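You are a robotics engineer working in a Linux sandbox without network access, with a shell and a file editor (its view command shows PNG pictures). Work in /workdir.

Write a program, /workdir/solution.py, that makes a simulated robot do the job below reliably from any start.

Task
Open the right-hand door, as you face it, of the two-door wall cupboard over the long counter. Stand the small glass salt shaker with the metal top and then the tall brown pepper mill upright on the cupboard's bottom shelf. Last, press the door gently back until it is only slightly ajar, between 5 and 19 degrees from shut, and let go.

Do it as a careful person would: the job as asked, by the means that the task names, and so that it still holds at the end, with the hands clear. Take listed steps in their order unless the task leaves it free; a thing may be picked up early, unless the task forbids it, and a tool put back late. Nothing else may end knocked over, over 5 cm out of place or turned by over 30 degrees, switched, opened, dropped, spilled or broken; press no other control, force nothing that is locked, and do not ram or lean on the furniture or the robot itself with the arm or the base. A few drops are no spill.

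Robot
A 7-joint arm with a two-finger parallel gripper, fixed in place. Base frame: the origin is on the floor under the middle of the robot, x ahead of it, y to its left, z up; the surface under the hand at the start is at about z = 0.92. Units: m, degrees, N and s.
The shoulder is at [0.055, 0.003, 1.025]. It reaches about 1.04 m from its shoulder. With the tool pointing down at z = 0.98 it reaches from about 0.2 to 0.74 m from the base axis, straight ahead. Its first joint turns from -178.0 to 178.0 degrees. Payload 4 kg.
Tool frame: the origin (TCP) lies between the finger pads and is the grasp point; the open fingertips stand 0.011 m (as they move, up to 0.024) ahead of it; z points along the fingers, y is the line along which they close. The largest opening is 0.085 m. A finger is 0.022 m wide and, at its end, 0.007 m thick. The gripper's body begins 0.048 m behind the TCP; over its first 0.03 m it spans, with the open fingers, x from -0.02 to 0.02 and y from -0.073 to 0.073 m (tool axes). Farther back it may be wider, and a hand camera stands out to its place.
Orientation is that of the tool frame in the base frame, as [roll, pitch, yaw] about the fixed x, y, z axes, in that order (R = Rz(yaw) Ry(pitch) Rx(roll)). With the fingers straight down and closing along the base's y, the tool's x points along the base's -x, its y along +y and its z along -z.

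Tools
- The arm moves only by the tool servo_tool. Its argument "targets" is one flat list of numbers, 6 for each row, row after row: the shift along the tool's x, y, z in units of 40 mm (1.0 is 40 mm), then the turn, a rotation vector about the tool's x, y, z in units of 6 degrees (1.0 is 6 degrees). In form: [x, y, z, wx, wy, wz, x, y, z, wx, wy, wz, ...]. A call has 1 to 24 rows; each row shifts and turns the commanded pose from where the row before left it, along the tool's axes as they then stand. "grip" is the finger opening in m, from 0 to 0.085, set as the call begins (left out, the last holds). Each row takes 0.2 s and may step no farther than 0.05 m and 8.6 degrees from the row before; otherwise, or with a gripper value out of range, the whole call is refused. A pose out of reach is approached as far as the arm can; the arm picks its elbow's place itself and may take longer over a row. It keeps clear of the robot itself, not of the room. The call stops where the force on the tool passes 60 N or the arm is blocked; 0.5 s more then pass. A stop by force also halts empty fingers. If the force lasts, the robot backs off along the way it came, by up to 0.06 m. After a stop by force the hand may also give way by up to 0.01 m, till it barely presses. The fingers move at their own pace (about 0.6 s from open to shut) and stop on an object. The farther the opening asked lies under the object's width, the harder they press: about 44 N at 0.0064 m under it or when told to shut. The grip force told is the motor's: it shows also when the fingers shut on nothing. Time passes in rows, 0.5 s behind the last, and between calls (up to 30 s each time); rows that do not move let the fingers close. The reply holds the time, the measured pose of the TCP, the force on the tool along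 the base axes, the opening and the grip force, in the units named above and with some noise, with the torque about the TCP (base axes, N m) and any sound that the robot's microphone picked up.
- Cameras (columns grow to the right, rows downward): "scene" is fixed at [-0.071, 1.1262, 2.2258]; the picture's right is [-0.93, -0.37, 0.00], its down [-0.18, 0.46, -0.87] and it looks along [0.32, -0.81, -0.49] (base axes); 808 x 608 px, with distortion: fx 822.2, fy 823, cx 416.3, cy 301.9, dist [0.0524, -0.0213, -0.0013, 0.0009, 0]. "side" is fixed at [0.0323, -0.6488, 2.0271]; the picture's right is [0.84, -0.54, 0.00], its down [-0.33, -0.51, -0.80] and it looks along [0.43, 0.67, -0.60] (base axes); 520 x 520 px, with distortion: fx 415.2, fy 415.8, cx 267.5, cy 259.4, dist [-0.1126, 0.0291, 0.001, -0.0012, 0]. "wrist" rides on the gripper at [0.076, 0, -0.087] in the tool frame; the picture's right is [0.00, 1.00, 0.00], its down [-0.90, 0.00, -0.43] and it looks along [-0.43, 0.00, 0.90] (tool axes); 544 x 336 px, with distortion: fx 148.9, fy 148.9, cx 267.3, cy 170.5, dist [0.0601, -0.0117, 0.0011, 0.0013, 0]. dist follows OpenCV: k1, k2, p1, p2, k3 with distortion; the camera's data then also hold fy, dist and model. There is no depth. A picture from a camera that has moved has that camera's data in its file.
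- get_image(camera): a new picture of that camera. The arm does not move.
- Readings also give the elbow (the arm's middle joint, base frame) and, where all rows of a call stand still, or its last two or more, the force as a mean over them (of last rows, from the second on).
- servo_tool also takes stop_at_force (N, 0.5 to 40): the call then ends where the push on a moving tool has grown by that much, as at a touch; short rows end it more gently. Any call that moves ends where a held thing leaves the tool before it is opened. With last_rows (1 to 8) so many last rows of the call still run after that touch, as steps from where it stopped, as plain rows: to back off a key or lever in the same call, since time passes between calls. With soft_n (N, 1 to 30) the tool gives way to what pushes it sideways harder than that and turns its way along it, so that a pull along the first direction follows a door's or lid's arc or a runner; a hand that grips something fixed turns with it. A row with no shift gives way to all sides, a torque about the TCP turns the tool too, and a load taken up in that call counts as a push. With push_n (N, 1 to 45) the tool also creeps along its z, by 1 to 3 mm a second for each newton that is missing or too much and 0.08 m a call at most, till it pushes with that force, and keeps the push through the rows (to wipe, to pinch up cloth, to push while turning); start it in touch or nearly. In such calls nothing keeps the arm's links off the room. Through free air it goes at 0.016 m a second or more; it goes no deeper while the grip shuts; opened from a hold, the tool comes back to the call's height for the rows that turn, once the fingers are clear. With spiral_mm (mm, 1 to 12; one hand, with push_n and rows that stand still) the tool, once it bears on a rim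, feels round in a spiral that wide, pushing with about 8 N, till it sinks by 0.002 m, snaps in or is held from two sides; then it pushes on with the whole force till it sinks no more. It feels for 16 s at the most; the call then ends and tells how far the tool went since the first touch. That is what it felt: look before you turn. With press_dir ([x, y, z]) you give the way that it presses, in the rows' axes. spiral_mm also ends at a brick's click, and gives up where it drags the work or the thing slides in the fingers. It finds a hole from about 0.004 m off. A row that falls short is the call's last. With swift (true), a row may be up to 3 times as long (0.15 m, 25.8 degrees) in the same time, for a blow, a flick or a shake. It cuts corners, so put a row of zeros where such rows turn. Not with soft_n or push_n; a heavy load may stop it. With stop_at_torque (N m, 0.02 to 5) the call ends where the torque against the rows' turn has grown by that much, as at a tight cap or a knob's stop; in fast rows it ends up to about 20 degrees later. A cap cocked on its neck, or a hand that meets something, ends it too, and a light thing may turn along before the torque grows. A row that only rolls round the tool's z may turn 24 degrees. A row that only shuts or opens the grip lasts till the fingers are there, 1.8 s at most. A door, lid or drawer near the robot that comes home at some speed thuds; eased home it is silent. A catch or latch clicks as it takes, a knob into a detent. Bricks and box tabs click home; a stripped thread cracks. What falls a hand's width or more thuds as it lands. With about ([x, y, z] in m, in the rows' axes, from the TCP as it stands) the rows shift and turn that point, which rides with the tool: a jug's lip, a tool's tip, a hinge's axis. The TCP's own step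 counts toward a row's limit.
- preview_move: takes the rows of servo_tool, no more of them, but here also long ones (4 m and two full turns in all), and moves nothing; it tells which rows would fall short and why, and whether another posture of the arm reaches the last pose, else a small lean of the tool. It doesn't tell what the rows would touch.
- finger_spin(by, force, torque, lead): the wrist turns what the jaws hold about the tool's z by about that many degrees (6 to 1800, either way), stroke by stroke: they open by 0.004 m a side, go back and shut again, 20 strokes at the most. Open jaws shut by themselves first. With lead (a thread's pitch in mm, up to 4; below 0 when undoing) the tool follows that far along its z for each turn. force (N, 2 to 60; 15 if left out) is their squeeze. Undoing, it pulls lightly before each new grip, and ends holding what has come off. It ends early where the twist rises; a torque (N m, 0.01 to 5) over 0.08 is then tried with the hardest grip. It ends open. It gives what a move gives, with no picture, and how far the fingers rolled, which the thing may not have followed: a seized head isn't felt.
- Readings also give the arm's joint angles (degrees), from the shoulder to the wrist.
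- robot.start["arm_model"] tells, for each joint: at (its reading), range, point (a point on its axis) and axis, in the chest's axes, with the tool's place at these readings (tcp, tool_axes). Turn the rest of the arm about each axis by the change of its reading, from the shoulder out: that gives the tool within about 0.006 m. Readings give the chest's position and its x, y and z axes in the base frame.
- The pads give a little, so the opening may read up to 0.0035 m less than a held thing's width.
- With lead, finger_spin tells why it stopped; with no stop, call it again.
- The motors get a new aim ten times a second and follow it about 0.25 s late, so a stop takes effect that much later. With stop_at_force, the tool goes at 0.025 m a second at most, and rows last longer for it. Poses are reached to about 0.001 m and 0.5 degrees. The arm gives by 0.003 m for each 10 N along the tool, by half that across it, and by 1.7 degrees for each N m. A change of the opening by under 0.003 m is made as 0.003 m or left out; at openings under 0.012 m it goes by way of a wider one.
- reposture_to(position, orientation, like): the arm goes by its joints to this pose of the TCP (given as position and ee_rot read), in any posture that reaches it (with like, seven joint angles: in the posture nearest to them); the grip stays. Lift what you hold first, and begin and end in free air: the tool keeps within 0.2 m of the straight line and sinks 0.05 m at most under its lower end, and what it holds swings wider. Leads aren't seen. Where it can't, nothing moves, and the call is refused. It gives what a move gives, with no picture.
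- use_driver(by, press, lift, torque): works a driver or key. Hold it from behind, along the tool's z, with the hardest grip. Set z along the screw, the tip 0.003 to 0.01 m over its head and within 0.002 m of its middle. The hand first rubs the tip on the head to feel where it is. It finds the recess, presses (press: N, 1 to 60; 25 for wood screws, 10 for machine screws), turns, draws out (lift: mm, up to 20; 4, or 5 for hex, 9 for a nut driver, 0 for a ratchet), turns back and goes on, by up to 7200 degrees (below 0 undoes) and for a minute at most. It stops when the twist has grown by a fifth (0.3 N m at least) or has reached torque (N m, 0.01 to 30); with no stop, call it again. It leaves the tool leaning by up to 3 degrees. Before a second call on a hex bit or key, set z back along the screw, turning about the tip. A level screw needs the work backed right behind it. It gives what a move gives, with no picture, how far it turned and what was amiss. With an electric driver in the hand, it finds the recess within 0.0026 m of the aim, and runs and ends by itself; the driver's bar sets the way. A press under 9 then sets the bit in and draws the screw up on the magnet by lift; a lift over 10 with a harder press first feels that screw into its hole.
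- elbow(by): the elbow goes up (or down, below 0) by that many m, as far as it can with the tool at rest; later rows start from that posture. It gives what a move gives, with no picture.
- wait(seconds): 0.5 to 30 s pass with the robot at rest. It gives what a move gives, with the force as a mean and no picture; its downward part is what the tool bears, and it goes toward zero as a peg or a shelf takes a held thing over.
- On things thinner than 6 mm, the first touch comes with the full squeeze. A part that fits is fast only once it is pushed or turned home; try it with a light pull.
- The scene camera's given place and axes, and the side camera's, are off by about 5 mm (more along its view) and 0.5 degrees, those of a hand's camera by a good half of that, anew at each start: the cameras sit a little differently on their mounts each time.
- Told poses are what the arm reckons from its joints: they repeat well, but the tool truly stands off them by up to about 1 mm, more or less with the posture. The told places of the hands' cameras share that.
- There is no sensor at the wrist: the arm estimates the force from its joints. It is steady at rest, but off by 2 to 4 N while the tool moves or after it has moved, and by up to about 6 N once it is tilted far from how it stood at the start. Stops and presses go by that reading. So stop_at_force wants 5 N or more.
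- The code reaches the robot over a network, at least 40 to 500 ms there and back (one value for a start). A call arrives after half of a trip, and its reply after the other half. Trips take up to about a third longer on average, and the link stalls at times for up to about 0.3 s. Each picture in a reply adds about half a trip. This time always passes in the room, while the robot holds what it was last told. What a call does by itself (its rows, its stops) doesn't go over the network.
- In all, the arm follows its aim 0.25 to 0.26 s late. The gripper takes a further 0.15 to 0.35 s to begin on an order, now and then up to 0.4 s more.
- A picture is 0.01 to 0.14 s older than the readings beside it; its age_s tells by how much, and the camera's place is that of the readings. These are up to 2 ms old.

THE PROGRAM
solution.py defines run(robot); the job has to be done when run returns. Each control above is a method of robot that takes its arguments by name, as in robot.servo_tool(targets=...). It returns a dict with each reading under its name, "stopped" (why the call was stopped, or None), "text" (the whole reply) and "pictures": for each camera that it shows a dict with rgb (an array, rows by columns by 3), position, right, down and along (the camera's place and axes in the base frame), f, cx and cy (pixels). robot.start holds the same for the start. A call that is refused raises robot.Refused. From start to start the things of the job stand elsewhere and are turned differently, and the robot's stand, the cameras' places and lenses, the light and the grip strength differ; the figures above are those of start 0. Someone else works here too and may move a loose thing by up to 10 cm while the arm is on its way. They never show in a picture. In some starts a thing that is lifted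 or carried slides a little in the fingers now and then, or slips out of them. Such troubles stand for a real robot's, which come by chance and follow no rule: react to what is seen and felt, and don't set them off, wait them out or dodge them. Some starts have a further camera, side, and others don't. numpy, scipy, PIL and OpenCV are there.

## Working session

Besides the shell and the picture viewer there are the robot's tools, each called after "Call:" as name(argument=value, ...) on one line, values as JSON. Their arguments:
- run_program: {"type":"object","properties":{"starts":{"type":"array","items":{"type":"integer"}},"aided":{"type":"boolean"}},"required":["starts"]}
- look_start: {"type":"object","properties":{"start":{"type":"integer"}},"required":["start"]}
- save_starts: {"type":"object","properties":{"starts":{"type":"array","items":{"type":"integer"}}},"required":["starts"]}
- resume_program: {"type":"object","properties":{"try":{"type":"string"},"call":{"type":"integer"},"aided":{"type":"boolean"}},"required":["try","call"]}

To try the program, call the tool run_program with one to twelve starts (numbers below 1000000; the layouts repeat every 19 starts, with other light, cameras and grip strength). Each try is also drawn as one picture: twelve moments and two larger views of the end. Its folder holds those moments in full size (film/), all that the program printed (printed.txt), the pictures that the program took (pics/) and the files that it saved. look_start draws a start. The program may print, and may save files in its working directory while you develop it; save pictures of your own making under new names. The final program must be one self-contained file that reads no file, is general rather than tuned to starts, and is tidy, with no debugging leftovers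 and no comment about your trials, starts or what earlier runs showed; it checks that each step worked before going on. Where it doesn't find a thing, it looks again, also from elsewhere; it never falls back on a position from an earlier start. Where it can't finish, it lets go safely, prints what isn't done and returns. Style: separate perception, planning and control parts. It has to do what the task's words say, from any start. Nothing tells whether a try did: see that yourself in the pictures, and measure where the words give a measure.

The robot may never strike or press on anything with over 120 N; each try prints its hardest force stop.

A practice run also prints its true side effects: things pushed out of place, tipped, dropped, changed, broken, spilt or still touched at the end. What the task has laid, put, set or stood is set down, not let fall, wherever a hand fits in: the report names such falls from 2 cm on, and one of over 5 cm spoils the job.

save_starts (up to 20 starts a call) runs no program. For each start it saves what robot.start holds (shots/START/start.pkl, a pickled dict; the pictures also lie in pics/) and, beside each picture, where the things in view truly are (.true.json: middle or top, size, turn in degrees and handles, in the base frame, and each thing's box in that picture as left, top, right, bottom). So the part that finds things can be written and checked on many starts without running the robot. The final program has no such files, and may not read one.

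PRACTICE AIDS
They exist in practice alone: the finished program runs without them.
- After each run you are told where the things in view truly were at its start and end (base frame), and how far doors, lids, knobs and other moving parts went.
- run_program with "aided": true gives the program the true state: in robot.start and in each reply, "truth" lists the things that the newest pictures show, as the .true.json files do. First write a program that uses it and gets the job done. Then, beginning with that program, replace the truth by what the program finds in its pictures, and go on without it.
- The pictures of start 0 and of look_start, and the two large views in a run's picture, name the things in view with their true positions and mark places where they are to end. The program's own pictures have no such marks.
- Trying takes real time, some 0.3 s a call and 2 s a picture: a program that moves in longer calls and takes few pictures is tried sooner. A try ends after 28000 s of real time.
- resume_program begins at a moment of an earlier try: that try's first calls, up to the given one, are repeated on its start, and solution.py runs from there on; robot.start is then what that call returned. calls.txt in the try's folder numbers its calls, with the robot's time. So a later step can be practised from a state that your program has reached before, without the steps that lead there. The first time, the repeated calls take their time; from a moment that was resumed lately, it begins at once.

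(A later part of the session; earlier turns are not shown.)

```bash
cd /workdir && cat src/b_perception.py
```

```text
# ======================================================================================
# Perception
# ======================================================================================

class Picture:
    """A camera's picture, made ready for matching outlines against it."""

    FINE, COARSE = 0.8, 1.8         # widths in pixels at which edges are looked for

    def __init__(self, data, centres, radii):
        """The balls given stand for the robot; what lies behind them is left out."""
        self.position = np.array(data["position"], float)
        self.axes = np.array([data["right"], data["down"], data["along"]], float)
        self.focal = np.array([data["f"], data.get("fy", data["f"])])
        self.centre = np.array([data["cx"], data["cy"]])
        height, width = data["rgb"].shape[:2]
        matrix = np.array([[self.focal[0], 0, self.centre[0]], [0, self.focal[1], self.centre[1]], [0, 0, 1]])
        maps = cv2.initUndistortRectifyMap(matrix, np.array(data.get("dist", np.zeros(5)), float), None, matrix,
                                           (width, height), cv2.CV_32FC1)
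        rgb = cv2.remap(data["rgb"], *maps, cv2.INTER_CUBIC, borderMode=cv2.BORDER_REPLICATE)
        red, green, blue = cv2.split(np.log(rgb.astype(np.float32) + 10))
        light, warmth, greenness = (red + green + blue) / 3, red - (green + blue) / 2, green - (red + blue) / 2
        reach = self._free_reach(width, height, centres, radii)
        reach[(maps[0] < 1) | (maps[0] > width - 2) | (maps[1] < 1) | (maps[1] > height - 2)] = 0
        self.colours = cv2.merge([cv2.GaussianBlur(layer, (0, 0), 1.0) for layer in (light, warmth, greenness)] + [reach])
        self.edges = {scale: cv2.merge([*self._edge_field([light, 1.5 * warmth], scale), reach])
                      for scale in (self.FINE, self.COARSE)}

    def _free_reach(self, width, height, centres, radii):
        """How far the camera sees at each pixel before it meets the robot."""
        pixels = np.stack(np.meshgrid(np.arange(1.5, width, 4), np.arange(1.5, height, 4)), -1)
        rays = np.concatenate([(pixels - self.centre) / self.focal, np.ones(pixels.shape[:2] + (1,))], -1) @ self.axes
        rays /= np.linalg.norm(rays, axis=-1, keepdims=True)
        offsets = centres - self.position
        along, outside = rays @ offsets.T, (offsets ** 2).sum(1) - radii ** 2
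        reach = np.where((along > 0) & (along ** 2 > outside) & (outside > 0), along, 9.0).min(-1, initial=9.0)
        return cv2.resize(reach.astype(np.float32), (width, height), interpolation=cv2.INTER_NEAREST)

    @staticmethod
    def _edge_field(layers, scale):
        """Each pixel's edge as a vector at twice its direction, as long as the edge stands out nearby."""
        xx = yy = xy = 0.0
        for layer in layers:
            down, right = np.gradient(cv2.GaussianBlur(layer, (0, 0), scale) * scale)
            xx, yy, xy = xx + right * right, yy + down * down, xy + right * down
        xx, yy, xy = (cv2.GaussianBlur(layer, (0, 0), 1.1 * scale) for layer in (xx, yy, xy))
        norm = xx + yy + 1.5 * cv2.GaussianBlur(xx + yy, (0, 0), 4 * scale) + 0.008 ** 2
        return (yy - xx) / norm, -2 * xy / norm

    def _sample(self, layers, points):
        """The layers at the points, 0 where these are hidden; whether they are seen; their slopes to the camera."""
        local = (points - self.position) @ self.axes.T
        slopes = local[..., :2] / np.maximum(local[..., 2:], 1e-3)
        pixels = np.clip(slopes * self.focal + self.centre, -9, 9999).reshape(-1, 2).astype(np.float32)
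        rows = np.pad(pixels, ((0, -len(pixels) % 512), (0, 0))).reshape(-1, 512, 2)
        values = cv2.remap(layers, rows, None, cv2.INTER_LINEAR).reshape(-1, layers.shape[2])[:len(pixels)]
        values = values.reshape(local.shape[:-1] + (-1,))
        seen = (local[..., 2] > 0.01) & (values[..., -1] ** 2 > (local * local).sum(-1))
        return values[..., :-1] * seen[..., None], seen, slopes

    def colour(self, points):
        """Light, warmth and greenness at the points, and whether they are seen."""
        return self._sample(self.colours, points)[:2]

    def alignment(self, points, tangents, scale):
        """How well an edge runs through each point along its tangent, from -1 to 1, and whether it is seen."""
        edges, seen, slopes = self._sample(self.edges[scale], points)
        local = tangents @ self.axes.T
        right, down = np.moveaxis(local[..., :2] - slopes * local[..., 2:], -1, 0)
        both = right * right + down * down + 1e-12
        return (edges[..., 0] * (right * right - down * down) + edges[..., 1] * 2 * right * down) / both, seen


def unit(vector):
    return vector / (np.linalg.norm(vector, axis=-1, keepdims=True) + 1e-12)


def lattice(*axes):
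    """All combinations of the values, one to a row."""
    return np.stack(np.meshgrid(*axes, indexing="ij"), -1).reshape(-1, len(axes))


def square(point, half):
    """The ranges of x and y around a point."""
    return (point[0] - half, point[0] + half), (point[1] - half, point[1] + half)


def in_batches(score, guesses, size=2000):
    return np.concatenate([score(guesses[k:k + size]) for k in range(0, len(guesses), size)])


def peaks(guesses, scores, apart, count):
    """The best guesses, each farther than apart from the better ones in one of its values."""
    scores, kept = scores.copy(), []
    while len(kept) < count and np.isfinite(scores).any():
        kept.append(guesses[scores.argmax()])
        scores[(np.abs(guesses - kept[-1]) <= apart).all(1)] = -np.inf
    return kept


def climb(score, guess, steps, rounds=4):
    """The best guess near the given one, and its score, by ever finer lattices."""
    offsets = lattice(*[np.unique(np.arange(-2, 3) * step) for step in steps])
    for _ in range(rounds):
        scores = score(guess + offsets)
        guess, offsets = guess + offsets[scores.argmax()], offsets / 2
    return guess, scores.max()


def search(score, guesses, apart, steps, count=5):
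    """The best fit and its score: the guesses are sifted by coarse edges, the best improved by fine ones."""
    scores = in_batches(lambda batch: score(batch, Picture.COARSE), guesses)
    return max((climb(lambda batch: score(batch, Picture.FINE), guess, steps)
                for guess in peaks(guesses, scores, apart, count)), key=lambda fit: fit[1])


def strokes(*lines):
    """Points along straight lines, each given by its ends and a count, and the tangents there."""
    points = [np.linspace(first, last, count) for first, last, count in lines]
    tangents = [np.tile(unit(np.subtract(last, first)), (count, 1)) for first, last, count in lines]
    return np.concatenate(points), np.concatenate(tangents)


class CupboardFinder:
    """Finds the kitchen frame and the door's angle by the edges of the counter and the cupboard.

    A guess is the hinge's x and y, the yaw, and a rise that makes up for the camera's error.
    """

    FRAME, SEEN_TOP = 0.071, 2.0    # width of the doors' frames; height up to which edges are used

    @classmethod
    def _door_score(cls, picture, hinges, yaws, mirrored, scale):
        """The match of a door that runs from each hinge along the y axis, turned by the yaw."""
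        flip = np.array([1.0, -1.0 if mirrored else 1.0, 1.0])
        low, rail, top, inner = DOOR_BOTTOM, DOOR_BOTTOM + cls.FRAME, cls.SEEN_TOP, DOOR_WIDTH - cls.FRAME
        points, tangents = strokes(
            ((0, 0.01, low), (0, DOOR_WIDTH - 0.01, low), 16), ((0, cls.FRAME, rail), (0, inner, rail), 10),
            ((0, 0, low), (0, 0, top), 16), ((0, DOOR_WIDTH, low), (0, DOOR_WIDTH, top), 16),
            ((0, cls.FRAME, rail), (0, cls.FRAME, top), 10), ((0, inner, rail), (0, inner, top), 10))
        hinges, yaws = hinges[:, None], yaws[:, None]
        face = picture.alignment(hinges + turned(points * flip, yaws), turned(tangents * flip, yaws), scale)[0]
        return np.hstack([face, cls._bar_score(picture, hinges + turned([*HANDLE_XY, 0.0] * flip, yaws), scale)]).mean(1)

    @staticmethod
    def _bar_score(picture, feet, scale):
        """The match of points on both flanks of a handle's bar."""
        aside = HANDLE_RADIUS * unit(np.cross(feet - picture.position, UP))
        bar = feet + np.linspace(*HANDLE_ENDS, 14)[1:-1, None] * UP
        return picture.alignment(np.hstack([bar + aside, bar - aside]), UP, scale)[0]

    @classmethod
    def _score(cls, pictures, guesses, scale):
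        hinges, yaws = guesses[:, (0, 1, 3)], guesses[:, 2]
        others = hinges + turned([0.0, CUPBOARD_WIDTH, 0.0], yaws)
        return sum(cls._door_score(picture, origins, yaws, mirrored, scale) / 2
                   for picture in pictures for origins, mirrored in ((hinges, False), (others, True)))

    @staticmethod
    def _rim_score(pictures, points, inward):
        """How well the green counter's rim runs through the points."""
        total = 0.0
        for picture in pictures:
            (on, seen_on), (off, seen_off) = picture.colour(points + 0.012 * inward), picture.colour(points - 0.012 * inward)
            greener = np.clip((on[..., 2] - off[..., 2]) / 0.06, -1, 1) * (seen_on & seen_off)
            total += (greener * np.maximum(picture.alignment(points, np.cross(inward, UP), Picture.COARSE)[0], 0)).mean(1)
        return total

    @classmethod
    def _counter_fronts(cls, pictures):
        """Lines that may be the counter's front edge: the yaw, and the distance from the base axis."""
        def score(lines):
            points = turned(vectors(lines[:, 1:], np.linspace(-0.8, 0.8, 60), COUNTER_Z), lines[:, :1])
            return cls._rim_score(pictures, points, turned([1.0, 0.0, 0.0], lines[:, :1]))
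        lines = lattice(np.arange(-90, 90) * DEG, np.arange(0.05, 0.6, 0.008))
        return peaks(lines, in_batches(score, lines), (6 * DEG, 0.04), 3)

    @classmethod
    def kitchen(cls, pictures):
        """The kitchen frame, looked for everywhere, and how well it matches."""
        right, left = ((COUNTER_FRONT, y, COUNTER_Z) for y in COUNTER_ENDS)
        rim, along = strokes((np.add(left, (0.25, 0, 0)), left, 10), (left, right, 50), (right, np.add(right, (0.25, 0, 0)), 10))

        def score(guesses, scale):
            origins, yaws = guesses[:, None, (0, 1, 3)], guesses[:, 2:3]
            return (cls._score(pictures, guesses, scale)
                    + cls._rim_score(pictures, origins + turned(rim, yaws), turned(np.cross(UP, along), yaws)))
        guesses = np.vstack([lattice(distance - COUNTER_FRONT + np.arange(-3, 4) * 0.008, np.arange(-0.9, 0.5, 0.01),
                                     yaw + np.arange(-2, 3) * DEG, [0.0])
                             for yaw, distance in cls._counter_fronts(pictures)])
        guesses[:, :2] = turned(guesses[:, :3], guesses[:, 2])[:, :2]
        guess, match = search(score, guesses, (0.015, 0.015, 5 * DEG, 1.0), (0.004, 0.004, 0.5 * DEG, 0.0))
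        return Kitchen(*guess[:3]), match

    @classmethod
    def refined(cls, picture, kitchen, spread):
        """The kitchen frame from a close look at the shut doors, and how well it matches."""
        shifts = np.arange(-spread, spread + 0.001, 0.008)
        guesses = lattice(kitchen.x + shifts, kitchen.y + shifts, kitchen.yaw + np.arange(-2, 3) * DEG, (-0.004, 0.0, 0.004))
        guess, match = search(lambda batch, scale: cls._score([picture], batch, scale), guesses,
                              (0.015, 0.015, 5 * DEG, 1.0), (0.003, 0.003, 0.4 * DEG, 0.002))
        # The handle's place is seen well, the yaw no better than it was known before.
        yaw = (guess[2] + kitchen.yaw) / 2
        hinge = Kitchen(*guess[:3]).to_base([*HANDLE_XY, 0.0]) - turned([*HANDLE_XY, 0.0], yaw)
        return Kitchen(*hinge[:2], yaw), match

    @classmethod
    def door(cls, pictures, kitchen, least=-1 * DEG, most=112 * DEG):
        """The right door's angle, and how well it matches."""
        def score(angles, scale):
            hinges = np.tile([kitchen.x, kitchen.y, 0.0], (len(angles), 1))
            return sum(cls._door_score(picture, hinges, kitchen.yaw + angles, False, scale) for picture in pictures)
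        angles = np.arange(least, most, 0.25 * DEG)
        scores = (score(angles, Picture.FINE) + score(angles, Picture.COARSE)) / 2
        return angles[scores.argmax()], scores.max()


def mount_error(picture, tcp, tool):
    """How far the hand's camera sits from its told place, in the tool frame, by the open finger pads."""
    y, out, tip, root = FULL_GAP / 2, FULL_GAP / 2 + 0.007, 0.0095, -0.028
    points, tangents = strokes(
        ((0.011, y + 0.001, tip), (0.011, out - 0.001, tip), 8), ((0.009, y, tip), (-0.009, y, tip), 10),
        ((-0.011, y, tip - 0.002), (-0.011, y, root + 0.004), 12), ((0.011, out, tip - 0.001), (0.011, out, tip - 0.009), 6),
        ((0.011, y + 0.0005, tip - 0.003), (0.011, y + 0.0005, root + 0.002), 6), ((0.011, y + 0.002, root), (0.011, out - 0.001, root), 4))
    points, tangents = (np.vstack([values, values * [1, -1, 1]]) for values in (points, tangents))

    def score(errors, scale):
        return picture.alignment(tcp + (points - errors[:, None]) @ tool.T, tangents @ tool.T, scale)[0].mean(1)
    return search(score, lattice(*[np.arange(-8, 9) * 0.0015] * 3), 0.003, (0.001,) * 3)


@dataclass(frozen=True)
class Look:
    """How an item shows in pictures."""
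    profile: tuple              # heights and radii up its side, as far as the rounded top
    rounding: float             # radius of the top's edge
    knob: tuple                 # height and radius of the metal ball on top
    body: tuple                 # heights between which it has its own colour
    warmer: float               # how much redder than the counter that colour is
    browner: tuple              # how much browner it is: too little, fitting from and to, too much
    droop: float                # how far its top hangs when it lies


LOOKS = {SALT: Look(((0.005, 0.0182), (0.05, 0.0163), (0.074, 0.0165)), 0.013, (0.075, 0.0145), (0.012, 0.042),
                    0.1, (-0.3, -0.1, 0.26, 0.4), 3.5 * DEG),
         PEPPER: Look(((0.002, 0.028), (0.06, 0.0255), (0.12, 0.0228), (0.155, 0.0237)), 0.012, (0.175, 0.006), (0.02, 0.15),
                      0.25, (0.1, 0.33, 0.8, 1.1), 1.6 * DEG)}


@dataclass(frozen=True)
class Sighting:
    """Where an item seems to be."""
    spot: Spot
    support: float              # by how much the pictures match better than chance, in all
    close: float                # the match in the first picture, the hand's


class ItemFinder:
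    """Finds a round item by its outline and its colour. A search in one picture returns a Spot and its match."""

    CHANCE, CLEAR = 0.3, 0.42   # matches that mean nothing, and that can be relied on from near by

    def __init__(self, item):
        self.item, self.look = item, LOOKS[item]
        heights, radii = np.transpose(self.look.profile)
        self.heights = np.linspace(heights[0], heights[-1], 12)[:, None]
        self.radii = np.interp(self.heights, heights, radii)
        self.slopes = np.gradient(self.radii[:, 0], self.heights[:, 0])[:, None]

    def outline(self, feet, axes, camera):
        """Points and tangents of the two flanks, the foot, the top and the knob as a camera sees them."""
        feet, axes = feet[:, None], axes[:, None]
        level = ((camera - feet) * axes).sum(-1, keepdims=True)
        towards = camera - feet - level * axes
        distance = np.linalg.norm(towards, axis=-1, keepdims=True) + 1e-6
        towards = towards / distance
        aside = np.cross(axes, towards)
        cosines = np.clip((self.radii + self.slopes * (level - self.heights)) / distance, -0.9, 0.9)
        parts = []
        for side in (1, -1):
            outward = cosines * towards + side * np.sqrt(1 - cosines ** 2) * aside
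            parts.append((feet + self.heights * axes + self.radii * outward, axes + self.slopes * outward))
        angles = np.linspace(-60, 60, 7)[:, None] * DEG
        outward = np.cos(angles) * np.sign(level) * towards + np.sin(angles) * aside
        parts.append((feet + self.heights[0] * axes + self.radii[0] * outward, np.cross(axes, outward)))
        for height, ring, radius, turns in ((self.heights[-1], self.radii[-1] - self.look.rounding, self.look.rounding, angles),
                                            (self.look.knob[0], 0.0, self.look.knob[1], 2.6 * angles)):
            view = unit(feet + height * axes - camera)
            normals = np.cos(turns) * np.cross(aside, view) + np.sin(turns) * aside
            outward = unit(normals - (normals * axes).sum(-1, keepdims=True) * axes)
            parts.append((feet + height * axes + ring * outward + radius * normals, np.cross(normals, view)))
        return parts

    def _edge_score(self, picture, feet, axes, scale):
        one, other, foot, top, knob = (picture.alignment(*part, scale)[0].mean(1)
                                       for part in self.outline(feet, axes, picture.position))
        return 0.17 * (one + other + np.minimum(one, other) + foot + top) + 0.15 * knob

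    def _colour_score(self, picture, feet, axes):
        """How well the item's colour stands out from the counter on all four sides, and its metal glints."""
        feet, axes, radius = feet[:, None], axes[:, None], self.item.radius
        view = unit(feet + self.item.height / 2 * axes - picture.position)
        aside = unit(np.cross(view, axes))
        along, across = np.cross(aside, view), np.linspace(-0.4, 0.4, 4)[:, None] * radius * aside
        body = feet + np.linspace(*self.look.body, 4)[:, None] * axes
        top = feet + self.heights[-1] * axes + across
        inside, seen_inside = picture.colour(np.stack([body + 0.35 * radius * aside, body - 0.35 * radius * aside, body, top]))
        beside, seen_beside = picture.colour(np.stack([body + 1.6 * radius * aside, body - 1.6 * radius * aside,
                                                       feet + across - 1.5 * radius * along, top + 1.5 * radius * along]))
        lighter, warmer, _ = np.moveaxis(inside - beside, -1, 0)
        fit = np.minimum(np.clip(warmer / self.look.warmer, -1, 1),
                         np.interp(warmer - 0.15 * lighter, self.look.browner, (-1, 1, 1, -1)))
        sides = (fit * (seen_inside & seen_beside)).mean(2)
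        order = np.arange(0.5, 16)[:, None]
        spiral = 0.8 * np.sqrt(order / 16) * (np.cos(2.4 * order) * aside + np.sin(2.4 * order) * along)
        knob, seen = picture.colour(feet + self.look.knob[0] * axes + self.look.knob[1] * spiral)
        glint = np.clip((knob[..., 0].std(1) - 0.06) / 0.12, 0, 1) * seen.all(1)
        return 0.5 * sides.mean(0) + 0.15 * sides.min(0) + 0.35 * glint * np.clip(2 * sides.mean(0), 0, 1)

    def _search(self, picture, place, guesses, apart, steps, colour, count=4):
        """place turns guesses into feet and axes; colour is the weight given to the colour."""
        def score(batch, scale):
            placed = place(batch)
            return self._edge_score(picture, *placed, scale) + colour * self._colour_score(picture, *placed)
        if colour and len(guesses) > 4000:
            guesses = guesses[np.argsort(-in_batches(lambda batch: self._colour_score(picture, *place(batch)), guesses))[:4000]]
        guess, match = search(score, guesses, apart, steps, count)
        return Spot(*(values[0] for values in place(guess[None]))), match

    def standing(self, picture, kitchen, area, level=COUNTER_Z):
        """Upright in an area of the kitchen frame, given as the ranges of x and y."""
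        def place(guesses):
            return kitchen.to_base(vectors(*guesses.T, level)), np.tile(UP, (len(guesses), 1))
        guesses = lattice(*(np.arange(low, high + 0.001, 0.006) for low, high in area))
        return self._search(picture, place, guesses, 0.02, (0.003, 0.003), 0.4 if level == COUNTER_Z else 0.0)

    def lying(self, picture, kitchen, area):
        """On its side on the counter, with its middle in the area."""
        def place(guesses):
            axes = turned([np.cos(self.look.droop), 0.0, -np.sin(self.look.droop)], guesses[:, 2] + kitchen.yaw)
            below = kitchen.to_base(vectors(*guesses.T[:2], COUNTER_Z + self.item.radius))
            return below - axes * [1.0, 1.0, 0.0] * self.item.height / 2, axes
        guesses = lattice(*(np.arange(low, high + 0.001, 0.008) for low, high in area), np.arange(0, 360, 10) * DEG)
        return self._search(picture, place, guesses, (0.03, 0.03, 60 * DEG), (0.003, 0.003, 3 * DEG), 0.4, 8)

    def sightings(self, pictures, kitchen, area, upright):
        """The best find in each picture of an area of the counter, held against all of them."""
        find, found = self.standing if upright else self.lying, []
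        for picture in pictures:
            spot, match = find(picture, kitchen, area)
            if match > self.CHANCE:
                around = square(kitchen.from_base(spot.point(self.item.height / 2)), 0.024)
                spots, matches = zip(*(find(other, kitchen, around) for other in pictures))
                support = np.maximum(np.array(matches) - self.CHANCE, 0).sum()
                found.append(Sighting(spots[0] if matches[0] > self.CLEAR else spot, support, matches[0]))
        return found

    def held(self, picture, tcp, tool, hand):
        """How far the foot of the item between the fingers hangs below the TCP, and the match."""
        axis = np.cos(hand.dip) * tool[:, 0] - np.sin(hand.dip) * tool[:, 2]

        def score(guesses, scale):
            feet = tcp - guesses[:, :1] * axis + guesses[:, 1:] * np.cross(axis, tool[:, 1])
            return (self._edge_score(picture, feet, np.tile(axis, (len(feet), 1)), scale)
                    - 0.04 * (guesses[:, 1] / 0.005) ** 2)
        guesses = lattice(np.arange(hand.drop - 0.006, self.item.height - 0.008, 0.001), np.arange(-2, 3) * 0.002)
        guess, match = search(score, guesses, (0.005, 0.01), (0.0005, 0.001))
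        return guess[0], match


class Eyes:
    """Takes pictures and makes them ready."""

    def __init__(self, robot, arm, driver):
        self.robot, self.arm, self.driver = robot, arm, driver
        self.cameras = sorted(robot.start["pictures"], key=lambda camera: camera != "wrist")
        self.mount_errors = []

    def _ready(self, camera, data):
        body, (tcp, tool) = Body(Hand(self.driver.gap)), self.driver.frame
        if camera == "wrist":
            if self.driver.gap > FULL_GAP - 0.001 and len(self.mount_errors) < 5:
                self.mount_errors.append(mount_error(Picture(data, np.zeros((0, 3)), np.zeros(0)), tcp, tool)[0])
            data = {**data, "position": data["position"] + tool @ np.median(self.mount_errors or [np.zeros(3)], axis=0)}
        return Picture(data, body.centres(self.arm.forward(self.driver.posture[None]))[0], body.radii)

    def first(self):
        """The pictures given at the start, the hand's first."""
        return [self._ready(camera, self.robot.start["pictures"][camera]) for camera in self.cameras]

    def look(self, camera="wrist"):
        return self._ready(camera, self.robot.get_image(camera=camera)["pictures"][camera])

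    def look_round(self):
        """New pictures from all cameras, the hand's first."""
        return [self.look(camera) for camera in self.cameras]
```

```bash
cd /workdir && sed -n 1,330p src/c_planning.py
```

```text
# ======================================================================================
# Planning
# ======================================================================================

def box_distance(points, low, high):
    x, y, z = (np.maximum(np.maximum(low[k] - points[..., k], points[..., k] - high[k]), 0)
               for k in range(3))
    return np.sqrt(x * x + y * y + z * z)


def rod_distance(points, start, end):
    along, offset = np.subtract(end, start), points - start
    share = np.clip((offset * along).sum(-1) / (along * along).sum(-1), 0, 1)
    return np.linalg.norm(offset - share[..., None] * along, axis=-1)


def item_distance(points, item, spot):
    offset = points - spot.foot
    along = offset @ spot.axis
    aside = np.sqrt(np.maximum((offset * offset).sum(-1) - along * along, 0))
    return np.hypot(np.maximum(aside - item.radius, 0), np.maximum(np.maximum(-along, along - item.height), 0))


class Clearance:
    """Distances of the arm, the hand and its load, all taken as balls, from their surroundings."""

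    FURNITURE = (                                                       # boxes, kitchen frame
        ((COUNTER_FRONT, -0.70, 0.0), (0.4, 0.9, COUNTER_Z)),           # counter
        ((0.14, -0.90, 0.0), (0.4, 0.9, 1.22)),                         # bottles at the wall
        ((-0.50, 0.86, 0.0), (0.4, 2.0, 1.15)),                         # cooker and pans
        ((-0.20, 0.85, 1.55), (0.4, 2.0, 2.5)),                         # cooker hood
        ((0.26, -2.0, 0.0), (0.4, 2.0, 2.5)),                           # wall and its rail
        ((-2.0, -2.0, 0.0), (0.4, -0.80, 2.5)),                         # end wall
        ((DOOR_THICKNESS, 0.0, DOOR_BOTTOM), (0.4, 0.4, SHELF_Z)),      # bottom shelf
        ((0.0, 0.0, DOOR_BOTTOM), (0.4, 0.028, 2.5)),                   # side and hinges
        ((0.03, 0.0, 1.694), (0.4, 0.4, 2.5)),                          # upper shelves
        ((0.0, 0.4, DOOR_BOTTOM), (0.4, CUPBOARD_WIDTH, 2.5)),          # left half
        ((-0.045, 0.428, 1.485), (0.0, 0.442, 1.655)))                  # left handle
    LOOSE = ((COUNTER_FRONT + 0.01, -0.9, 0.0), (0.4, 0.9, COUNTER_Z + PEPPER.height))
    DOOR = (((0.0, 0.0, DOOR_BOTTOM), (DOOR_THICKNESS, DOOR_WIDTH, DOOR_TOP)),
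            ((-0.045, 0.355, 1.485), (0.0, 0.369, 1.655)))
    STAND = (((-0.05, 0.16, 0.7), (-0.05, 0.16, 1.5), 0.032),           # rods, base frame: mast
             ((-0.025, 0.125, 1.55), (-0.025, 0.195, 1.55), 0.072))    # head on the mast

    def __init__(self, room, hand, aloft=False):
        """Aloft, the space that loose things may take up on the counter is shunned as well.

        It is out of bounds while an item's place is unknown, and else counts as a little tight.
        """
        self.room = room
        self.boxes = self.FURNITURE + (((room.clutter, -0.9, 0.0), (0.4, 0.9, 1.075)),)
        all_known = len(room.spots) + bool(hand.item) == 2
        self.loose_gap = np.inf if not aloft else 0.033 if all_known else -np.inf
        self.body = Body(hand)
        self.radii = self.body.radii

    def __call__(self, links, door=None):
        """The clearance of each ball. With door angles given, the fingers may touch the door."""
        balls, shoulder, elbow = self.body.centres(links), links[2][:, 1:2], links[2][:, 3:4]
        local = self.room.kitchen.from_base(balls)
        gaps = [box_distance(local, *box) for box in self.boxes]
        gaps += [item_distance(balls, item, spot) for item, spot in self.room.spots.items()]
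        on_door = turned(local, -self.room.door if door is None else -door[:, None])
        to_door = np.minimum(*(box_distance(on_door, *box) for box in self.DOOR))
        if door is not None:
            to_door[:, Body.FINGERS] = np.inf
        to_self = np.minimum(rod_distance(balls, shoulder, elbow),
                             rod_distance(balls, shoulder, shoulder - [0.0, 0.0, 0.4])) - 0.06
        to_self[:, :8] = np.inf
        for start, end, radius in self.STAND:
            to_self = np.minimum(to_self, rod_distance(balls, start, end) - radius)
        gaps += [to_door, np.maximum(box_distance(local, *self.LOOSE), self.loose_gap + self.radii)]
        # The arm also watches out for the robot itself, so half the margin will do there.
        return np.minimum(np.minimum.reduce(gaps) - self.radii, 2 * (to_self - self.radii))


@dataclass
class Option:
    """One way to do a manoeuvre."""
    cost: float
    choice: np.ndarray
    first: np.ndarray           # the posture at its beginning


class Manoeuvre:
    """A family of tool paths for the servo, one for each choice of values within bounds."""
    bounds = ()

    def path(self, choice):
        """The poses, with the steps along the last axis but one."""
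        raise NotImplementedError

    def doors(self, choice):
        """The door's angle at each step, where the hand works the door."""
        return None

    def dislike(self, choice):
        """The cost of a choice as such."""
        return 0.0

    def stages(self, room):
        """The room and the hand at each step."""
        raise NotImplementedError


def steps_between(first, last, count):
    """count evenly spaced poses after first, up to last."""
    share = np.arange(1, count + 1)[:, None] / count
    return first[..., None, :] + share * (last - first)[..., None, :]


class View(Manoeuvre):
    """Aim the hand's camera at a point of the kitchen frame.

    Chosen are the hand's heading and dip, and its distance from the point.
    """

    def __init__(self, room, point, headings, dips, distances):
        self.kitchen, self.point = room.kitchen, np.asarray(point, float)
        self.bounds = (headings, dips, distances)

    def path(self, choice):
        heading, dip, distance = choice[..., :1], choice[..., 1:2], choice[..., 2:3]
        return drawn_back(self.kitchen.pose(self.point, heading, dip), distance)

    def dislike(self, choice):
        low, high = np.array(self.bounds).T
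        return (((2 * choice - low - high) / (high - low)) ** 2).sum(-1)

    def stages(self, room):
        return [(room, Hand())]


class Pull(Manoeuvre):
    """Take the handle, swing the door, and draw back. The hand swivels on the round bar.

    Chosen are the door's final angle, the hand's heading against the door at first and at last,
    and its dip.
    """
    GAP, RELEASE_GAP, HEIGHT, RETREAT = 0.05, 0.032, 1.55, 0.09
    APPROACH, ARC = 4, 20

    def __init__(self, room, final_angles):
        self.kitchen, self.door = room.kitchen, room.door
        self.bounds = (final_angles, (-25 * DEG, 20 * DEG), (-68 * DEG, 20 * DEG), (-40 * DEG, 0.0))

    def doors(self, choice):
        share = np.r_[np.zeros(self.APPROACH), np.linspace(0, 1, self.ARC + 1), np.ones(3)]
        return self.door + share * (choice[..., :1] - self.door)

    def path(self, choice):
        door = self.doors(choice)
        share = (door - self.door) / (choice[..., :1] - self.door)
        heading = door + choice[..., 1:2] + share * (choice[..., 2:3] - choice[..., 1:2])
        poses = self.kitchen.pose(turned([*HANDLE_XY, self.HEIGHT], door), heading, choice[..., 3:4])
        back = np.r_[np.linspace(0.13, 0, self.APPROACH + 1), np.zeros(self.ARC), np.linspace(0, self.RETREAT, 4)[1:]]
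        return shifted(poses, back)

    def dislike(self, choice):
        final, first, last, dip = choice.T
        return (3.0 * (self.bounds[0][1] - final) + 12.0 * np.maximum(88 * DEG - final, 0) + 3.0 * first ** 2
                + 0.5 * (dip + 15 * DEG) ** 2 + 8.0 * np.maximum(-last - 45 * DEG, 0) ** 2)

    def stages(self, room):
        return ([(room, Hand(self.GAP))] * (self.APPROACH + 1) + [(room, Hand(0.012))] * (self.ARC - 1)
                + [(room, Hand(self.RELEASE_GAP))] * 4)


class Press(Manoeuvre):
    """Press the door towards shut with the closed fingertips on its bottom rail, and draw back.

    Chosen are the distance from the hinge, the hand's heading against the door at first and at
    last, and its dip.
    """
    HEIGHT, STAND_OFF = 1.495, 0.07
    APPROACH, ARC = 2, 20
    bounds = ((0.22, 0.29), (-60 * DEG, 30 * DEG), (-35 * DEG, 35 * DEG), (-60 * DEG, -5 * DEG))

    def __init__(self, room, final):
        self.kitchen, self.door, self.final = room.kitchen, room.door, final

    def doors(self, choice):
        angles = np.r_[[self.door] * self.APPROACH, np.linspace(self.door, self.final, self.ARC + 1),
                       [self.final] * 2]
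        return np.broadcast_to(angles, choice.shape[:-1] + angles.shape)

    def path(self, choice):
        door, dip = self.doors(choice), choice[..., 3:4]
        share = (door - self.door) / (self.final - self.door)
        slant = choice[..., 1:2] + share * (choice[..., 2:3] - choice[..., 1:2])
        tip = ((0.024 * np.cos(dip) + 0.011 * np.abs(np.sin(dip))) * np.cos(slant)
               + 0.007 * np.abs(np.sin(slant)))
        off = self.STAND_OFF * np.r_[1.0, 0.5, np.zeros(self.ARC + 1), 0.6, 1.2]
        on_door = vectors(-tip - off, choice[..., :1], self.HEIGHT + 0.02 * np.sin(dip))
        return self.kitchen.pose(turned(on_door, door), door + slant, dip)

    def dislike(self, choice):
        radius, first, last, dip = choice.T
        return 5.0 * (0.29 - radius) + 1.0 * first ** 2 + 3.0 * last ** 2 + (dip + 25 * DEG) ** 2

    def stages(self, room):
        return [(room, Hand(0.0))] * (self.APPROACH + self.ARC + 3)


class Pick(Manoeuvre):
    """Come down to an item, grip it so that it is upright when the hand is at a given dip, and lift it.

    Chosen are the heading; how far the item is brought in from the counter's edge on its way up;
    the distance and the dip for the look from above that comes first; and how much lower than
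    usual a steep hand stays, to pass under the door.
    """
    NEAR, GRIP = 4, 6
    HIGH_Z, LIFT = 1.16, 0.21
    STEEP_DIPS = (35 * DEG, 55 * DEG, 80 * DEG)
    STEEP_REACH = 0.036         # how far down from an item's top a steep hand can grip it

    def __init__(self, room, item, dip):
        self.kitchen, self.item, spot = room.kitchen, item, room.spots[item]
        self.hand = Hand(item.grip_width, item, dip, item.grip_height if dip in item.dips else item.height - self.STEEP_REACH)
        self.point, self.dip = spot.point(self.hand.drop), dip + np.arccos(spot.axis[2])
        self.point[2] = max(self.point[2], COUNTER_Z + 0.027)       # keeps the fingertips off the counter
        self.gap = FULL_GAP if spot.upright else min(item.grip_width + 0.03, FULL_GAP)
        self.free_behind = 0.055 if self.dip < 30 * DEG else 0.16   # so far the counter is taken to be free
        headings = (-np.pi, np.pi) if spot.upright else (np.arctan2(spot.axis[1], spot.axis[0]),) * 2
        inward = max(COUNTER_FRONT + 0.14 - self.kitchen.from_base(self.point)[0], 0)
        self.bounds = (headings, (0.0, inward), (0.09, 0.16), 0.7 * self.dip + np.array([10, 45]) * DEG,
                       (0.0, 0.0 if self.dip < 30 * DEG else 0.1))

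    def path(self, choice):
        heading, inward, distance, look, lower = (choice[..., k:k + 1] for k in range(5))
        grip = vectors(*self.point, heading, self.dip)
        share = np.array([1.0, 0.72, 0.45, 0.2, 0.03, 0.0, 0.0])
        approach = drawn_back(grip, np.array([0.085, 0.085, 0.085, 0.08, 0.06, 0.03, 0.0]) + share * (distance - 0.085))
        approach[..., 2] += share * (self.HIGH_Z - lower - approach[..., :1, 2])
        approach[..., 4] += share * (look - self.dip)
        rise = vectors(inward * [0.0, 0.3, 0.7, 1.0, 1.0], 0.0, (self.LIFT - lower) * [0.1, 0.3, 0.5, 0.75, 1.0])
        lift = grip + vectors(*np.moveaxis(turned(rise, self.kitchen.yaw), -1, 0), 0.0, 0.0)
        return np.concatenate([approach, lift], -2)

    def dislike(self, choice):
        _, inward, distance, look, lower = choice.T
        return (12.0 * (self.bounds[1][1] - inward) + 60.0 * (distance - 0.13) ** 2
                + 3.0 * (look - np.mean(self.bounds[3])) ** 2 + 8.0 * lower)

    def stages(self, room):
        room = replace(room, clutter=max(room.clutter, self.kitchen.from_base(self.point)[0] + self.free_behind))
        return ([(room, Hand(self.gap))] * (self.NEAR + 1) + [(room.without(self.item), Hand(self.gap))] * 2
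                + [(room.without(self.item), self.hand)] * 5)


class Place(Manoeuvre):
    """Carry the held item in over the shelf, set it down and draw back.

    Chosen are its place in the kitchen frame, the heading, and a slight lean that lends the arm more reach.
    """
    OVER, DOWN = 5, 6
    SURFACE = SHELF_Z

    def __init__(self, room, hand):
        self.kitchen, self.hand = room.kitchen, hand
        self.gap = hand.item.grip_width + 0.02
        self.bounds = ((0.04 + hand.item.radius, 0.12), hand.item.lane, (-40 * DEG, 40 * DEG), (0.0, 6 * DEG))

    def spot(self, choice):
        return Spot(self.kitchen.to_base([choice[0], choice[1], self.SURFACE]))

    def down(self, choice):
        x, y, heading, lean = (choice[..., k:k + 1] for k in range(4))
        height = self.SURFACE + self.hand.drop + lean * self.hand.item.radius
        return shifted(self.kitchen.pose(vectors(x, y, height), heading, self.hand.dip - lean), lean * self.hand.drop)

    def path(self, choice):
        back = np.r_[np.linspace(1, 0, self.OVER + 1), 0.0, 0.25, 0.5, 0.75, 1.0]
        up = np.array([1.0, 1.0, 1.0, 1.0, 0.75, 0.5, 0.0, 0.1, 0.3, 0.6, 0.9])
        return shifted(self.down(choice), back * (choice[..., :1] + 0.07) / np.cos(choice[..., 2:3]),
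                       up * self.hand.item.hover)

    def dislike(self, choice):
        x, y, heading, lean = choice.T
        leave_room = 10.0 * (self.bounds[1][1] - y) if self.hand.item is SALT else 0.0
        return 30.0 * np.maximum(0.10 - x, 0) + 0.5 * heading ** 2 + 25.0 * lean + leave_room

    def stages(self, room):
        return [(room, self.hand)] * (self.OVER + 1) + [(room, Hand(self.gap))] * 5


class SetDown(Place):
    """Stand the held item on the free part of the counter, and draw back and up."""
    SURFACE = COUNTER_Z

    def __init__(self, room, hand):
        super().__init__(room, hand)
        self.others = [spot.point(item.height / 2) for item, spot in room.spots.items()]
        self.bounds = ((-0.34, -0.22), (-0.2, 0.5), (-np.pi, np.pi), (0.0, 0.0))

    def path(self, choice):
        poses = drawn_back(self.down(choice), np.r_[np.zeros(self.DOWN + 1), 0.04, 0.08, 0.1, 0.1])
        poses[..., 2] += [0.15, 0.12, 0.095, 0.07, 0.045, 0.02, 0.0, 0.0, 0.0, 0.0, 0.0]
        poses[..., -2:, 2] += [0.5, 1.0] * np.maximum(Pick.HIGH_Z - poses[..., -1:, 2], 0)
        return poses

    def dislike(self, choice):
        points = self.down(choice)[:, 0, :3]
        crowding = sum(np.maximum(0.25 - np.linalg.norm(points - other, axis=1), 0) for other in self.others)
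        return 20.0 * (crowding + np.maximum(np.abs(np.linalg.norm(points[:, :2], axis=1) - 0.5) - 0.05, 0))


@dataclass
class Plan:
    """A way to a manoeuvre, and the choice made for it."""
    cost: float
    manoeuvre: Manoeuvre
    choice: np.ndarray
    legs: np.ndarray            # rows: a pose to go straight to, then a height for the elbow (or NaN)
    last: np.ndarray            # the posture at the manoeuvre's end
    origin: int = 0             # which of the given beginnings it sets out from

    @property
    def path(self):
        return self.manoeuvre.path(self.choice)


@dataclass
class Trials:
    """Many motions rehearsed side by side. One that fails gets an infinite cost."""
    q: np.ndarray
    pose: np.ndarray
    cost: np.ndarray
    origin: np.ndarray
```

```bash
cd /workdir && sed -n 330,601p src/c_planning.py
```

```text
    origin: np.ndarray
    legs: np.ndarray            # a tuple of them for each trial
    tries: np.ndarray           # how often a search has gone on from each

    @classmethod
    def begin(cls, postures, poses, costs=0.0):
        q, poses = np.atleast_2d(postures, poses)
        legs, zeros = np.empty(len(q), object), np.zeros(len(q))
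        legs.fill(())
        return cls(q.copy(), poses.copy(), zeros + costs, np.arange(len(q)), legs, zeros)

    def __getitem__(self, index):
        return Trials(*(values[index] for values in vars(self).values()))

    def __add__(self, other):
        return Trials(*map(np.concatenate, zip(vars(self).values(), vars(other).values())))

    @property
    def alive(self):
        return np.isfinite(self.cost)

    def thinned(self):
        """The cheapest of each group of trials that end in much the same posture."""
        order = np.argsort(self.cost)
        return self[order[np.unique(np.round(self.q[order] / 0.45), axis=0, return_index=True)[1]]]


class Rehearsal:
    """Works out what the arm will do on its way to a manoeuvre and in it, and what that costs."""

    LEAST_GAP, TRAVEL_GAP, GOOD_GAP = 0.006, 0.018, 0.035
    LEAST_SLACK, TRAVEL_SLACK = 5 * DEG, 10 * DEG

    def __init__(self, arm, room, hand, manoeuvre, postures):
        self.arm, self.room, self.hand, self.manoeuvre = arm, room, hand, manoeuvre
        self.clearance = Clearance(room, hand, aloft=True)
        self.effort = 2.0 if hand.item else 1.0
        # A way may begin in a tighter spot than it would choose.
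        self.least_gaps = np.minimum(self.TRAVEL_GAP, self.clearance(arm.forward(postures)).min(0) - 0.003)
        self.least_slack = min(self.TRAVEL_SLACK, arm.slack(postures).min() - 2 * DEG)

    def _step(self, trials, index, q, poses, clearance, door=None, travelling=True):
        """Move some trials on to poses near by; returns how strained they are there."""
        q, links, error, ease = self.arm.solve(q, poses, 2)
        gaps, slack = clearance(links, door), self.arm.slack(q)
        good = (error < 0.002) & (ease > 0.02) & (np.abs(q - trials.q[index]).max(1) < 25 * DEG)
        if travelling:
            good &= (gaps > self.least_gaps).all(1) & (slack > self.least_slack)
            gaps = gaps - 0.015
        else:
            good &= (gaps.min(1) > self.LEAST_GAP) & (slack > self.LEAST_SLACK)
        trials.q[index], trials.pose[index] = q, poses
        trials.cost[index[~good]] = np.inf
        return (((np.maximum(self.GOOD_GAP - gaps, 0) / 0.02) ** 3).sum(1)
                + (np.maximum(22 * DEG - slack, 0) / (10 * DEG)) ** 2
                + (np.maximum(0.08 - ease, 0) / 0.03) ** 2)

    def travel(self, trials, legs):
        """Add a leg to each trial."""
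        for k, leg in enumerate(legs):
            trials.legs[k] += (leg,)
        self._glide(trials, legs[:, :5])
        self._swivel(trials, legs[:, 5])

    def _glide(self, trials, ends):
        begins, span = trials.pose.copy(), ends - trials.pose
        trials.cost += self.effort * (travel_cost(span) + 0.1)
        counts = np.ceil(np.maximum(np.linalg.norm(span[:, :3], axis=1) / 0.045,
                                    np.linalg.norm(span[:, 3:], axis=1) / (9 * DEG)))
        for step in range(1, int(counts.max()) + 1):
            index = np.flatnonzero(trials.alive & (counts >= step))
            if not len(index):
                break
            poses = begins[index] + span[index] * (step / counts[index, None])
            strain = self._step(trials, index, trials.q[index], poses, self.clearance)
            if self.hand.item:      # a load is carried over the counter rather than the floor
                strain += np.maximum(COUNTER_FRONT + 0.15 - self.room.kitchen.from_base(poses[:, :3])[:, 0], 0) / 0.05
            trials.cost[index] += 0.15 * strain

    def _swivel(self, trials, heights):
        index = np.flatnonzero(trials.alive & np.isfinite(heights))
        trials.cost[index] += 0.25 * self.effort
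        for _ in range(24):
            height, direction, rate = self.arm.swivel(trials.q[index])
            rise = heights[index] - height
            busy = np.abs(rise) > 0.004
            trials.cost[index[busy & (rate < 0.008)]] = np.inf
            busy &= trials.alive[index]
            index, turn = index[busy], np.clip(rise[busy] / rate[busy], -0.2, 0.2)
            if not len(index):
                return
            moved = trials.q[index] + turn[:, None] * direction[busy]
            strain = self._step(trials, index, moved, trials.pose[index], self.clearance)
            trials.cost[index] += 0.15 * strain + 0.2 * self.effort * np.abs(turn)
        trials.cost[index] = np.inf

    def perform(self, trials, choices, begin=0):
        """Let each trial do the manoeuvre with its choice, from a step on."""
        paths, doors = self.manoeuvre.path(choices), self.manoeuvre.doors(choices)
        worst = np.zeros(len(choices))
        for step, stage in list(enumerate(self.manoeuvre.stages(self.room)))[begin:]:
            index = np.flatnonzero(trials.alive)
            if not len(index):
                break
            strain = self._step(trials, index, trials.q[index], paths[index, step], Clearance(*stage),
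                                None if doors is None else doors[index, step], travelling=False)
            trials.cost[index] += strain / paths.shape[1]
            worst[index] = np.maximum(worst[index], strain)
        trials.cost += 0.5 * worst + self.manoeuvre.dislike(choices)


def travel_cost(span):
    return np.linalg.norm(span[..., :3], axis=-1) + 0.25 * np.linalg.norm(span[..., 3:5], axis=-1)


class Planner:
    """Chooses how to do a manoeuvre and how to get there, by rehearsing many ways."""

    JOINT_WEIGHTS = np.array([1.0, 1.2, 0.7, 1.0, 0.5, 0.7, 0.35])
    MOST_GROWTHS = 16
    VIA_SPREAD = np.array([0.12, 0.12, 0.12, 0.5, 0.35])

    def __init__(self, arm):
        self.arm = arm
        self.random = np.random.default_rng(0)

    def options(self, room, manoeuvre, count=1800):
        """Good ways to do a manoeuvre from unlike postures, however the arm got there; the best first."""
        low, high = np.array(manoeuvre.bounds).T
        hand = manoeuvre.stages(room)[0][1]
        rehearsal = Rehearsal(self.arm, room, hand, manoeuvre, self.arm.rest[None])
        arrival = rehearsal.clearance
        found = []
        for spread in (0.0, 0.2, 0.1):
            if found:
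                parents = self.random.choice(found, count // 3)
                choices = self.random.normal([option.choice for option in parents], spread * (high - low))
                choices = np.clip(choices, low, high)
                seeds = self.random.normal([option.first for option in parents], 2 * spread)
            else:
                choices = self.random.uniform(low, high, (count, len(low)))
                seeds = self.random.uniform(*self.arm.limits.T, (count, 7))
            poses = manoeuvre.path(choices)[:, 0]
            first, links, _, _ = self.arm.solve(seeds, poses, 16)
            can_arrive = (arrival(links).min(1) > Rehearsal.TRAVEL_GAP) & (self.arm.slack(first) > Rehearsal.TRAVEL_SLACK)
            trials = Trials.begin(first, poses, np.where(can_arrive, 0.0, np.inf))
            rehearsal.perform(trials, choices)
            found += [Option(*row) for row in zip(trials.cost, choices, first) if np.isfinite(row[0])]
            found = self._unlike(found, lambda option: option.first, 24)
        return found

    @staticmethod
    def _unlike(candidates, posture, most):
        kept = []
        for candidate in sorted(candidates, key=lambda candidate: candidate.cost):
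            if all(np.abs(posture(candidate) - posture(other)).max() > 0.7 for other in kept):
                kept.append(candidate)
                if len(kept) == most:
                    break
        return kept

    def plans(self, room, hand, manoeuvre, options, starts, count=700):
        """Plans that end in unlike postures, the best first. starts are the Trials to set out from."""
        if not options:
            return []
        rehearsal = Rehearsal(self.arm, room, hand, manoeuvre, starts.q)
        tree, found = starts + starts[:0], []
        for growth in range(self.MOST_GROWTHS):
            found += self._finish(rehearsal, tree, options, count)
            best = min([plan.cost for plan in found], default=np.inf)
            if best < starts.cost.min() + options[0].cost + rehearsal.effort * (0.5 + 0.4 * growth):
                break
            tree = (tree + self._grow(rehearsal, tree, options, count)).thinned()
        found = self._unlike(found, lambda plan: plan.last, 8)
        for spread in (0.6, 0.4, 0.2) if found else ():
            best = found[0]
            shorter = [replace(best, legs=np.delete(best.legs, k, 0)) for k in range(len(best.legs) - 1)]
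            for plan in [best] + shorter:
                found += self._vary(rehearsal, starts, plan, spread, count // (3 if plan is best else 12))
            found = self._unlike(found, lambda plan: plan.last, 8)
        return found

    def _aim(self, rehearsal, tree, options, count):
        """Promising pairs of a trial and an option: the trials, and the choices, poses and postures."""
        choices, firsts = (np.array([getattr(option, name) for option in options]) for name in ("choice", "first"))
        goals = np.repeat(rehearsal.manoeuvre.path(choices)[None, :, 0], len(tree.q), 0)
        goals[..., 3] = nearest_turn(goals[..., 3], tree.pose[:, None, 3])
        costs = ((tree.cost + 0.4 * np.sqrt(tree.tries / 4))[:, None] + [option.cost for option in options]
                 + rehearsal.effort * travel_cost(goals - tree.pose[:, None])
                 + 0.8 * np.linalg.norm((firsts - tree.q[:, None]) * self.JOINT_WEIGHTS, axis=2))
        odds = 1.0 / (0.7 + costs - costs.min()).ravel() ** 4
        trial, option = np.unravel_index(self.random.choice(odds.size, count, p=odds / odds.sum()), costs.shape)
        np.add.at(tree.tries, trial, 1)
        goals = goals[trial, option]
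        turn = goals[:, 3] - tree.pose[trial, 3]
        goals[:, 3] -= 2 * np.pi * np.sign(turn) * (self.random.random(count) < 0.5 * np.abs(turn) / np.pi - 0.1)
        return replace(tree[trial], tries=np.zeros(count)), choices[option], goals, firsts[option]

    def _grow(self, rehearsal, tree, options, count):
        """Trials that go one leg farther, to a pose near by or on the way to the manoeuvre."""
        trials, _, goals, _ = self._aim(rehearsal, tree, options, count)
        share, spread = self.random.uniform((-0.6, 0.2), (1.0, 2.0), (count, 2)).T[..., None]
        share = np.where(self.random.random((count, 5)) < (0, 0, 0, 0.3, 0.3), self.random.uniform(-0.6, 1.4, (count, 5)), share)
        vias = self.random.normal(trials.pose + np.clip(share, 0, 1) * (goals - trials.pose), spread * self.VIA_SPREAD)
        stay = self.random.random(count) < 0.1
        vias[stay] = trials.pose[stay]
        heights = self.arm.swivel(trials.q)[0] + self.random.normal(0, 0.1, count)
        heights[~stay & (self.random.random(count) < 0.6)] = np.nan
        rehearsal.travel(trials, np.c_[self._level(rehearsal.hand, vias, trials.pose), heights])
        return trials[trials.alive]

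    @staticmethod
    def _level(hand, poses, before):
        """The poses with a held item about upright, or at least no less so than before."""
        if hand.item:
            poses[..., 4] = np.clip(poses[..., 4], hand.dip - 12 * DEG, np.maximum(hand.dip + 12 * DEG, before[..., 4]))
        return poses

    def _finish(self, rehearsal, tree, options, count):
        """Plans in which the trials go straight on to the manoeuvre."""
        trials, choices, goals, firsts = self._aim(rehearsal, tree, options, count)
        choices = self._jitter(rehearsal.manoeuvre, choices, 0.25 * self.random.random((count, 1)) ** 2)
        heights = self.random.normal(self.arm.swivel(firsts)[0], 0.02)
        heights[self.random.random(count) < 0.5] = np.nan
        return self._conclude(rehearsal, trials, np.c_[goals, heights], choices)

    def _jitter(self, manoeuvre, choices, spread):
        low, high = np.array(manoeuvre.bounds).T
        return np.clip(self.random.normal(choices, spread * (high - low)), low, high)

    def _conclude(self, rehearsal, trials, legs, choices):
        """Plans from trials with a last leg, which is bent to end where the manoeuvre begins."""
        goals = rehearsal.manoeuvre.path(choices)[:, 0]
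        goals[:, 3] = nearest_turn(goals[:, 3], legs[:, 3])
        rehearsal.travel(trials, np.c_[goals, legs[:, 5]])
        rehearsal.perform(trials, choices)
        return [Plan(trials.cost[k], rehearsal.manoeuvre, choices[k], np.array(trials.legs[k]), trials.q[k],
                     trials.origin[k]) for k in np.flatnonzero(trials.alive)]

    def _vary(self, rehearsal, starts, plan, spread, count):
        """Plans much like the given one; the first that is tried is the plan itself."""
        spread = spread * np.linspace(0, 1, count)[:, None]
        trials = starts[np.full(count, plan.origin)]
        legs = self.random.normal(plan.legs, spread[:, None] * np.r_[self.VIA_SPREAD, 0.1])
        for k in range(len(plan.legs) - 1):
            rehearsal.travel(trials, self._level(rehearsal.hand, legs[:, k], trials.pose))
        return self._conclude(rehearsal, trials, legs[:, -1], self._jitter(plan.manoeuvre, plan.choice, spread / 2))

    def handling(self, room, item, start):
        """Plans to pick an item, and to put it on the shelf or else where it can be gripped better."""
        rest = room.without(item)
        for dips, put in ((item.dips, Place), (item.dips[:2] + Pick.STEEP_DIPS, SetDown)):
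            ways = []
            for first in (Pick(room, item, dip) for dip in dips):
                second = put(rest, first.hand)
                options = self.options(room, first)
                onward = options and self.options(rest, second)
                if onward:
                    ways.append((options[0].cost + onward[0].cost, first, options, second, onward))
            for _, first, options, second, onward in sorted(ways, key=lambda way: way[0]):
                picks = self.plans(room, Hand(), first, options, start)
                ends = picks and Trials.begin(*zip(*[(plan.last, plan.path[-1], plan.cost) for plan in picks]))
                puts = picks and self.plans(rest, first.hand, second, onward, ends)
                if puts:
                    return picks[puts[0].origin], puts[0]
        raise Trouble(f"there is no way to take the {item.name} from where it is")

    def review(self, room, hand, plan, start, count=1):
        """The plan, or with count > 1 the best one like it, as it goes from start; None if it fails."""
        rehearsal = Rehearsal(self.arm, room, hand, plan.manoeuvre, start.q)
        found = self._vary(rehearsal, start, replace(plan, origin=0), 0.2, count)
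        return min(found, key=lambda plan: plan.cost, default=None)
```

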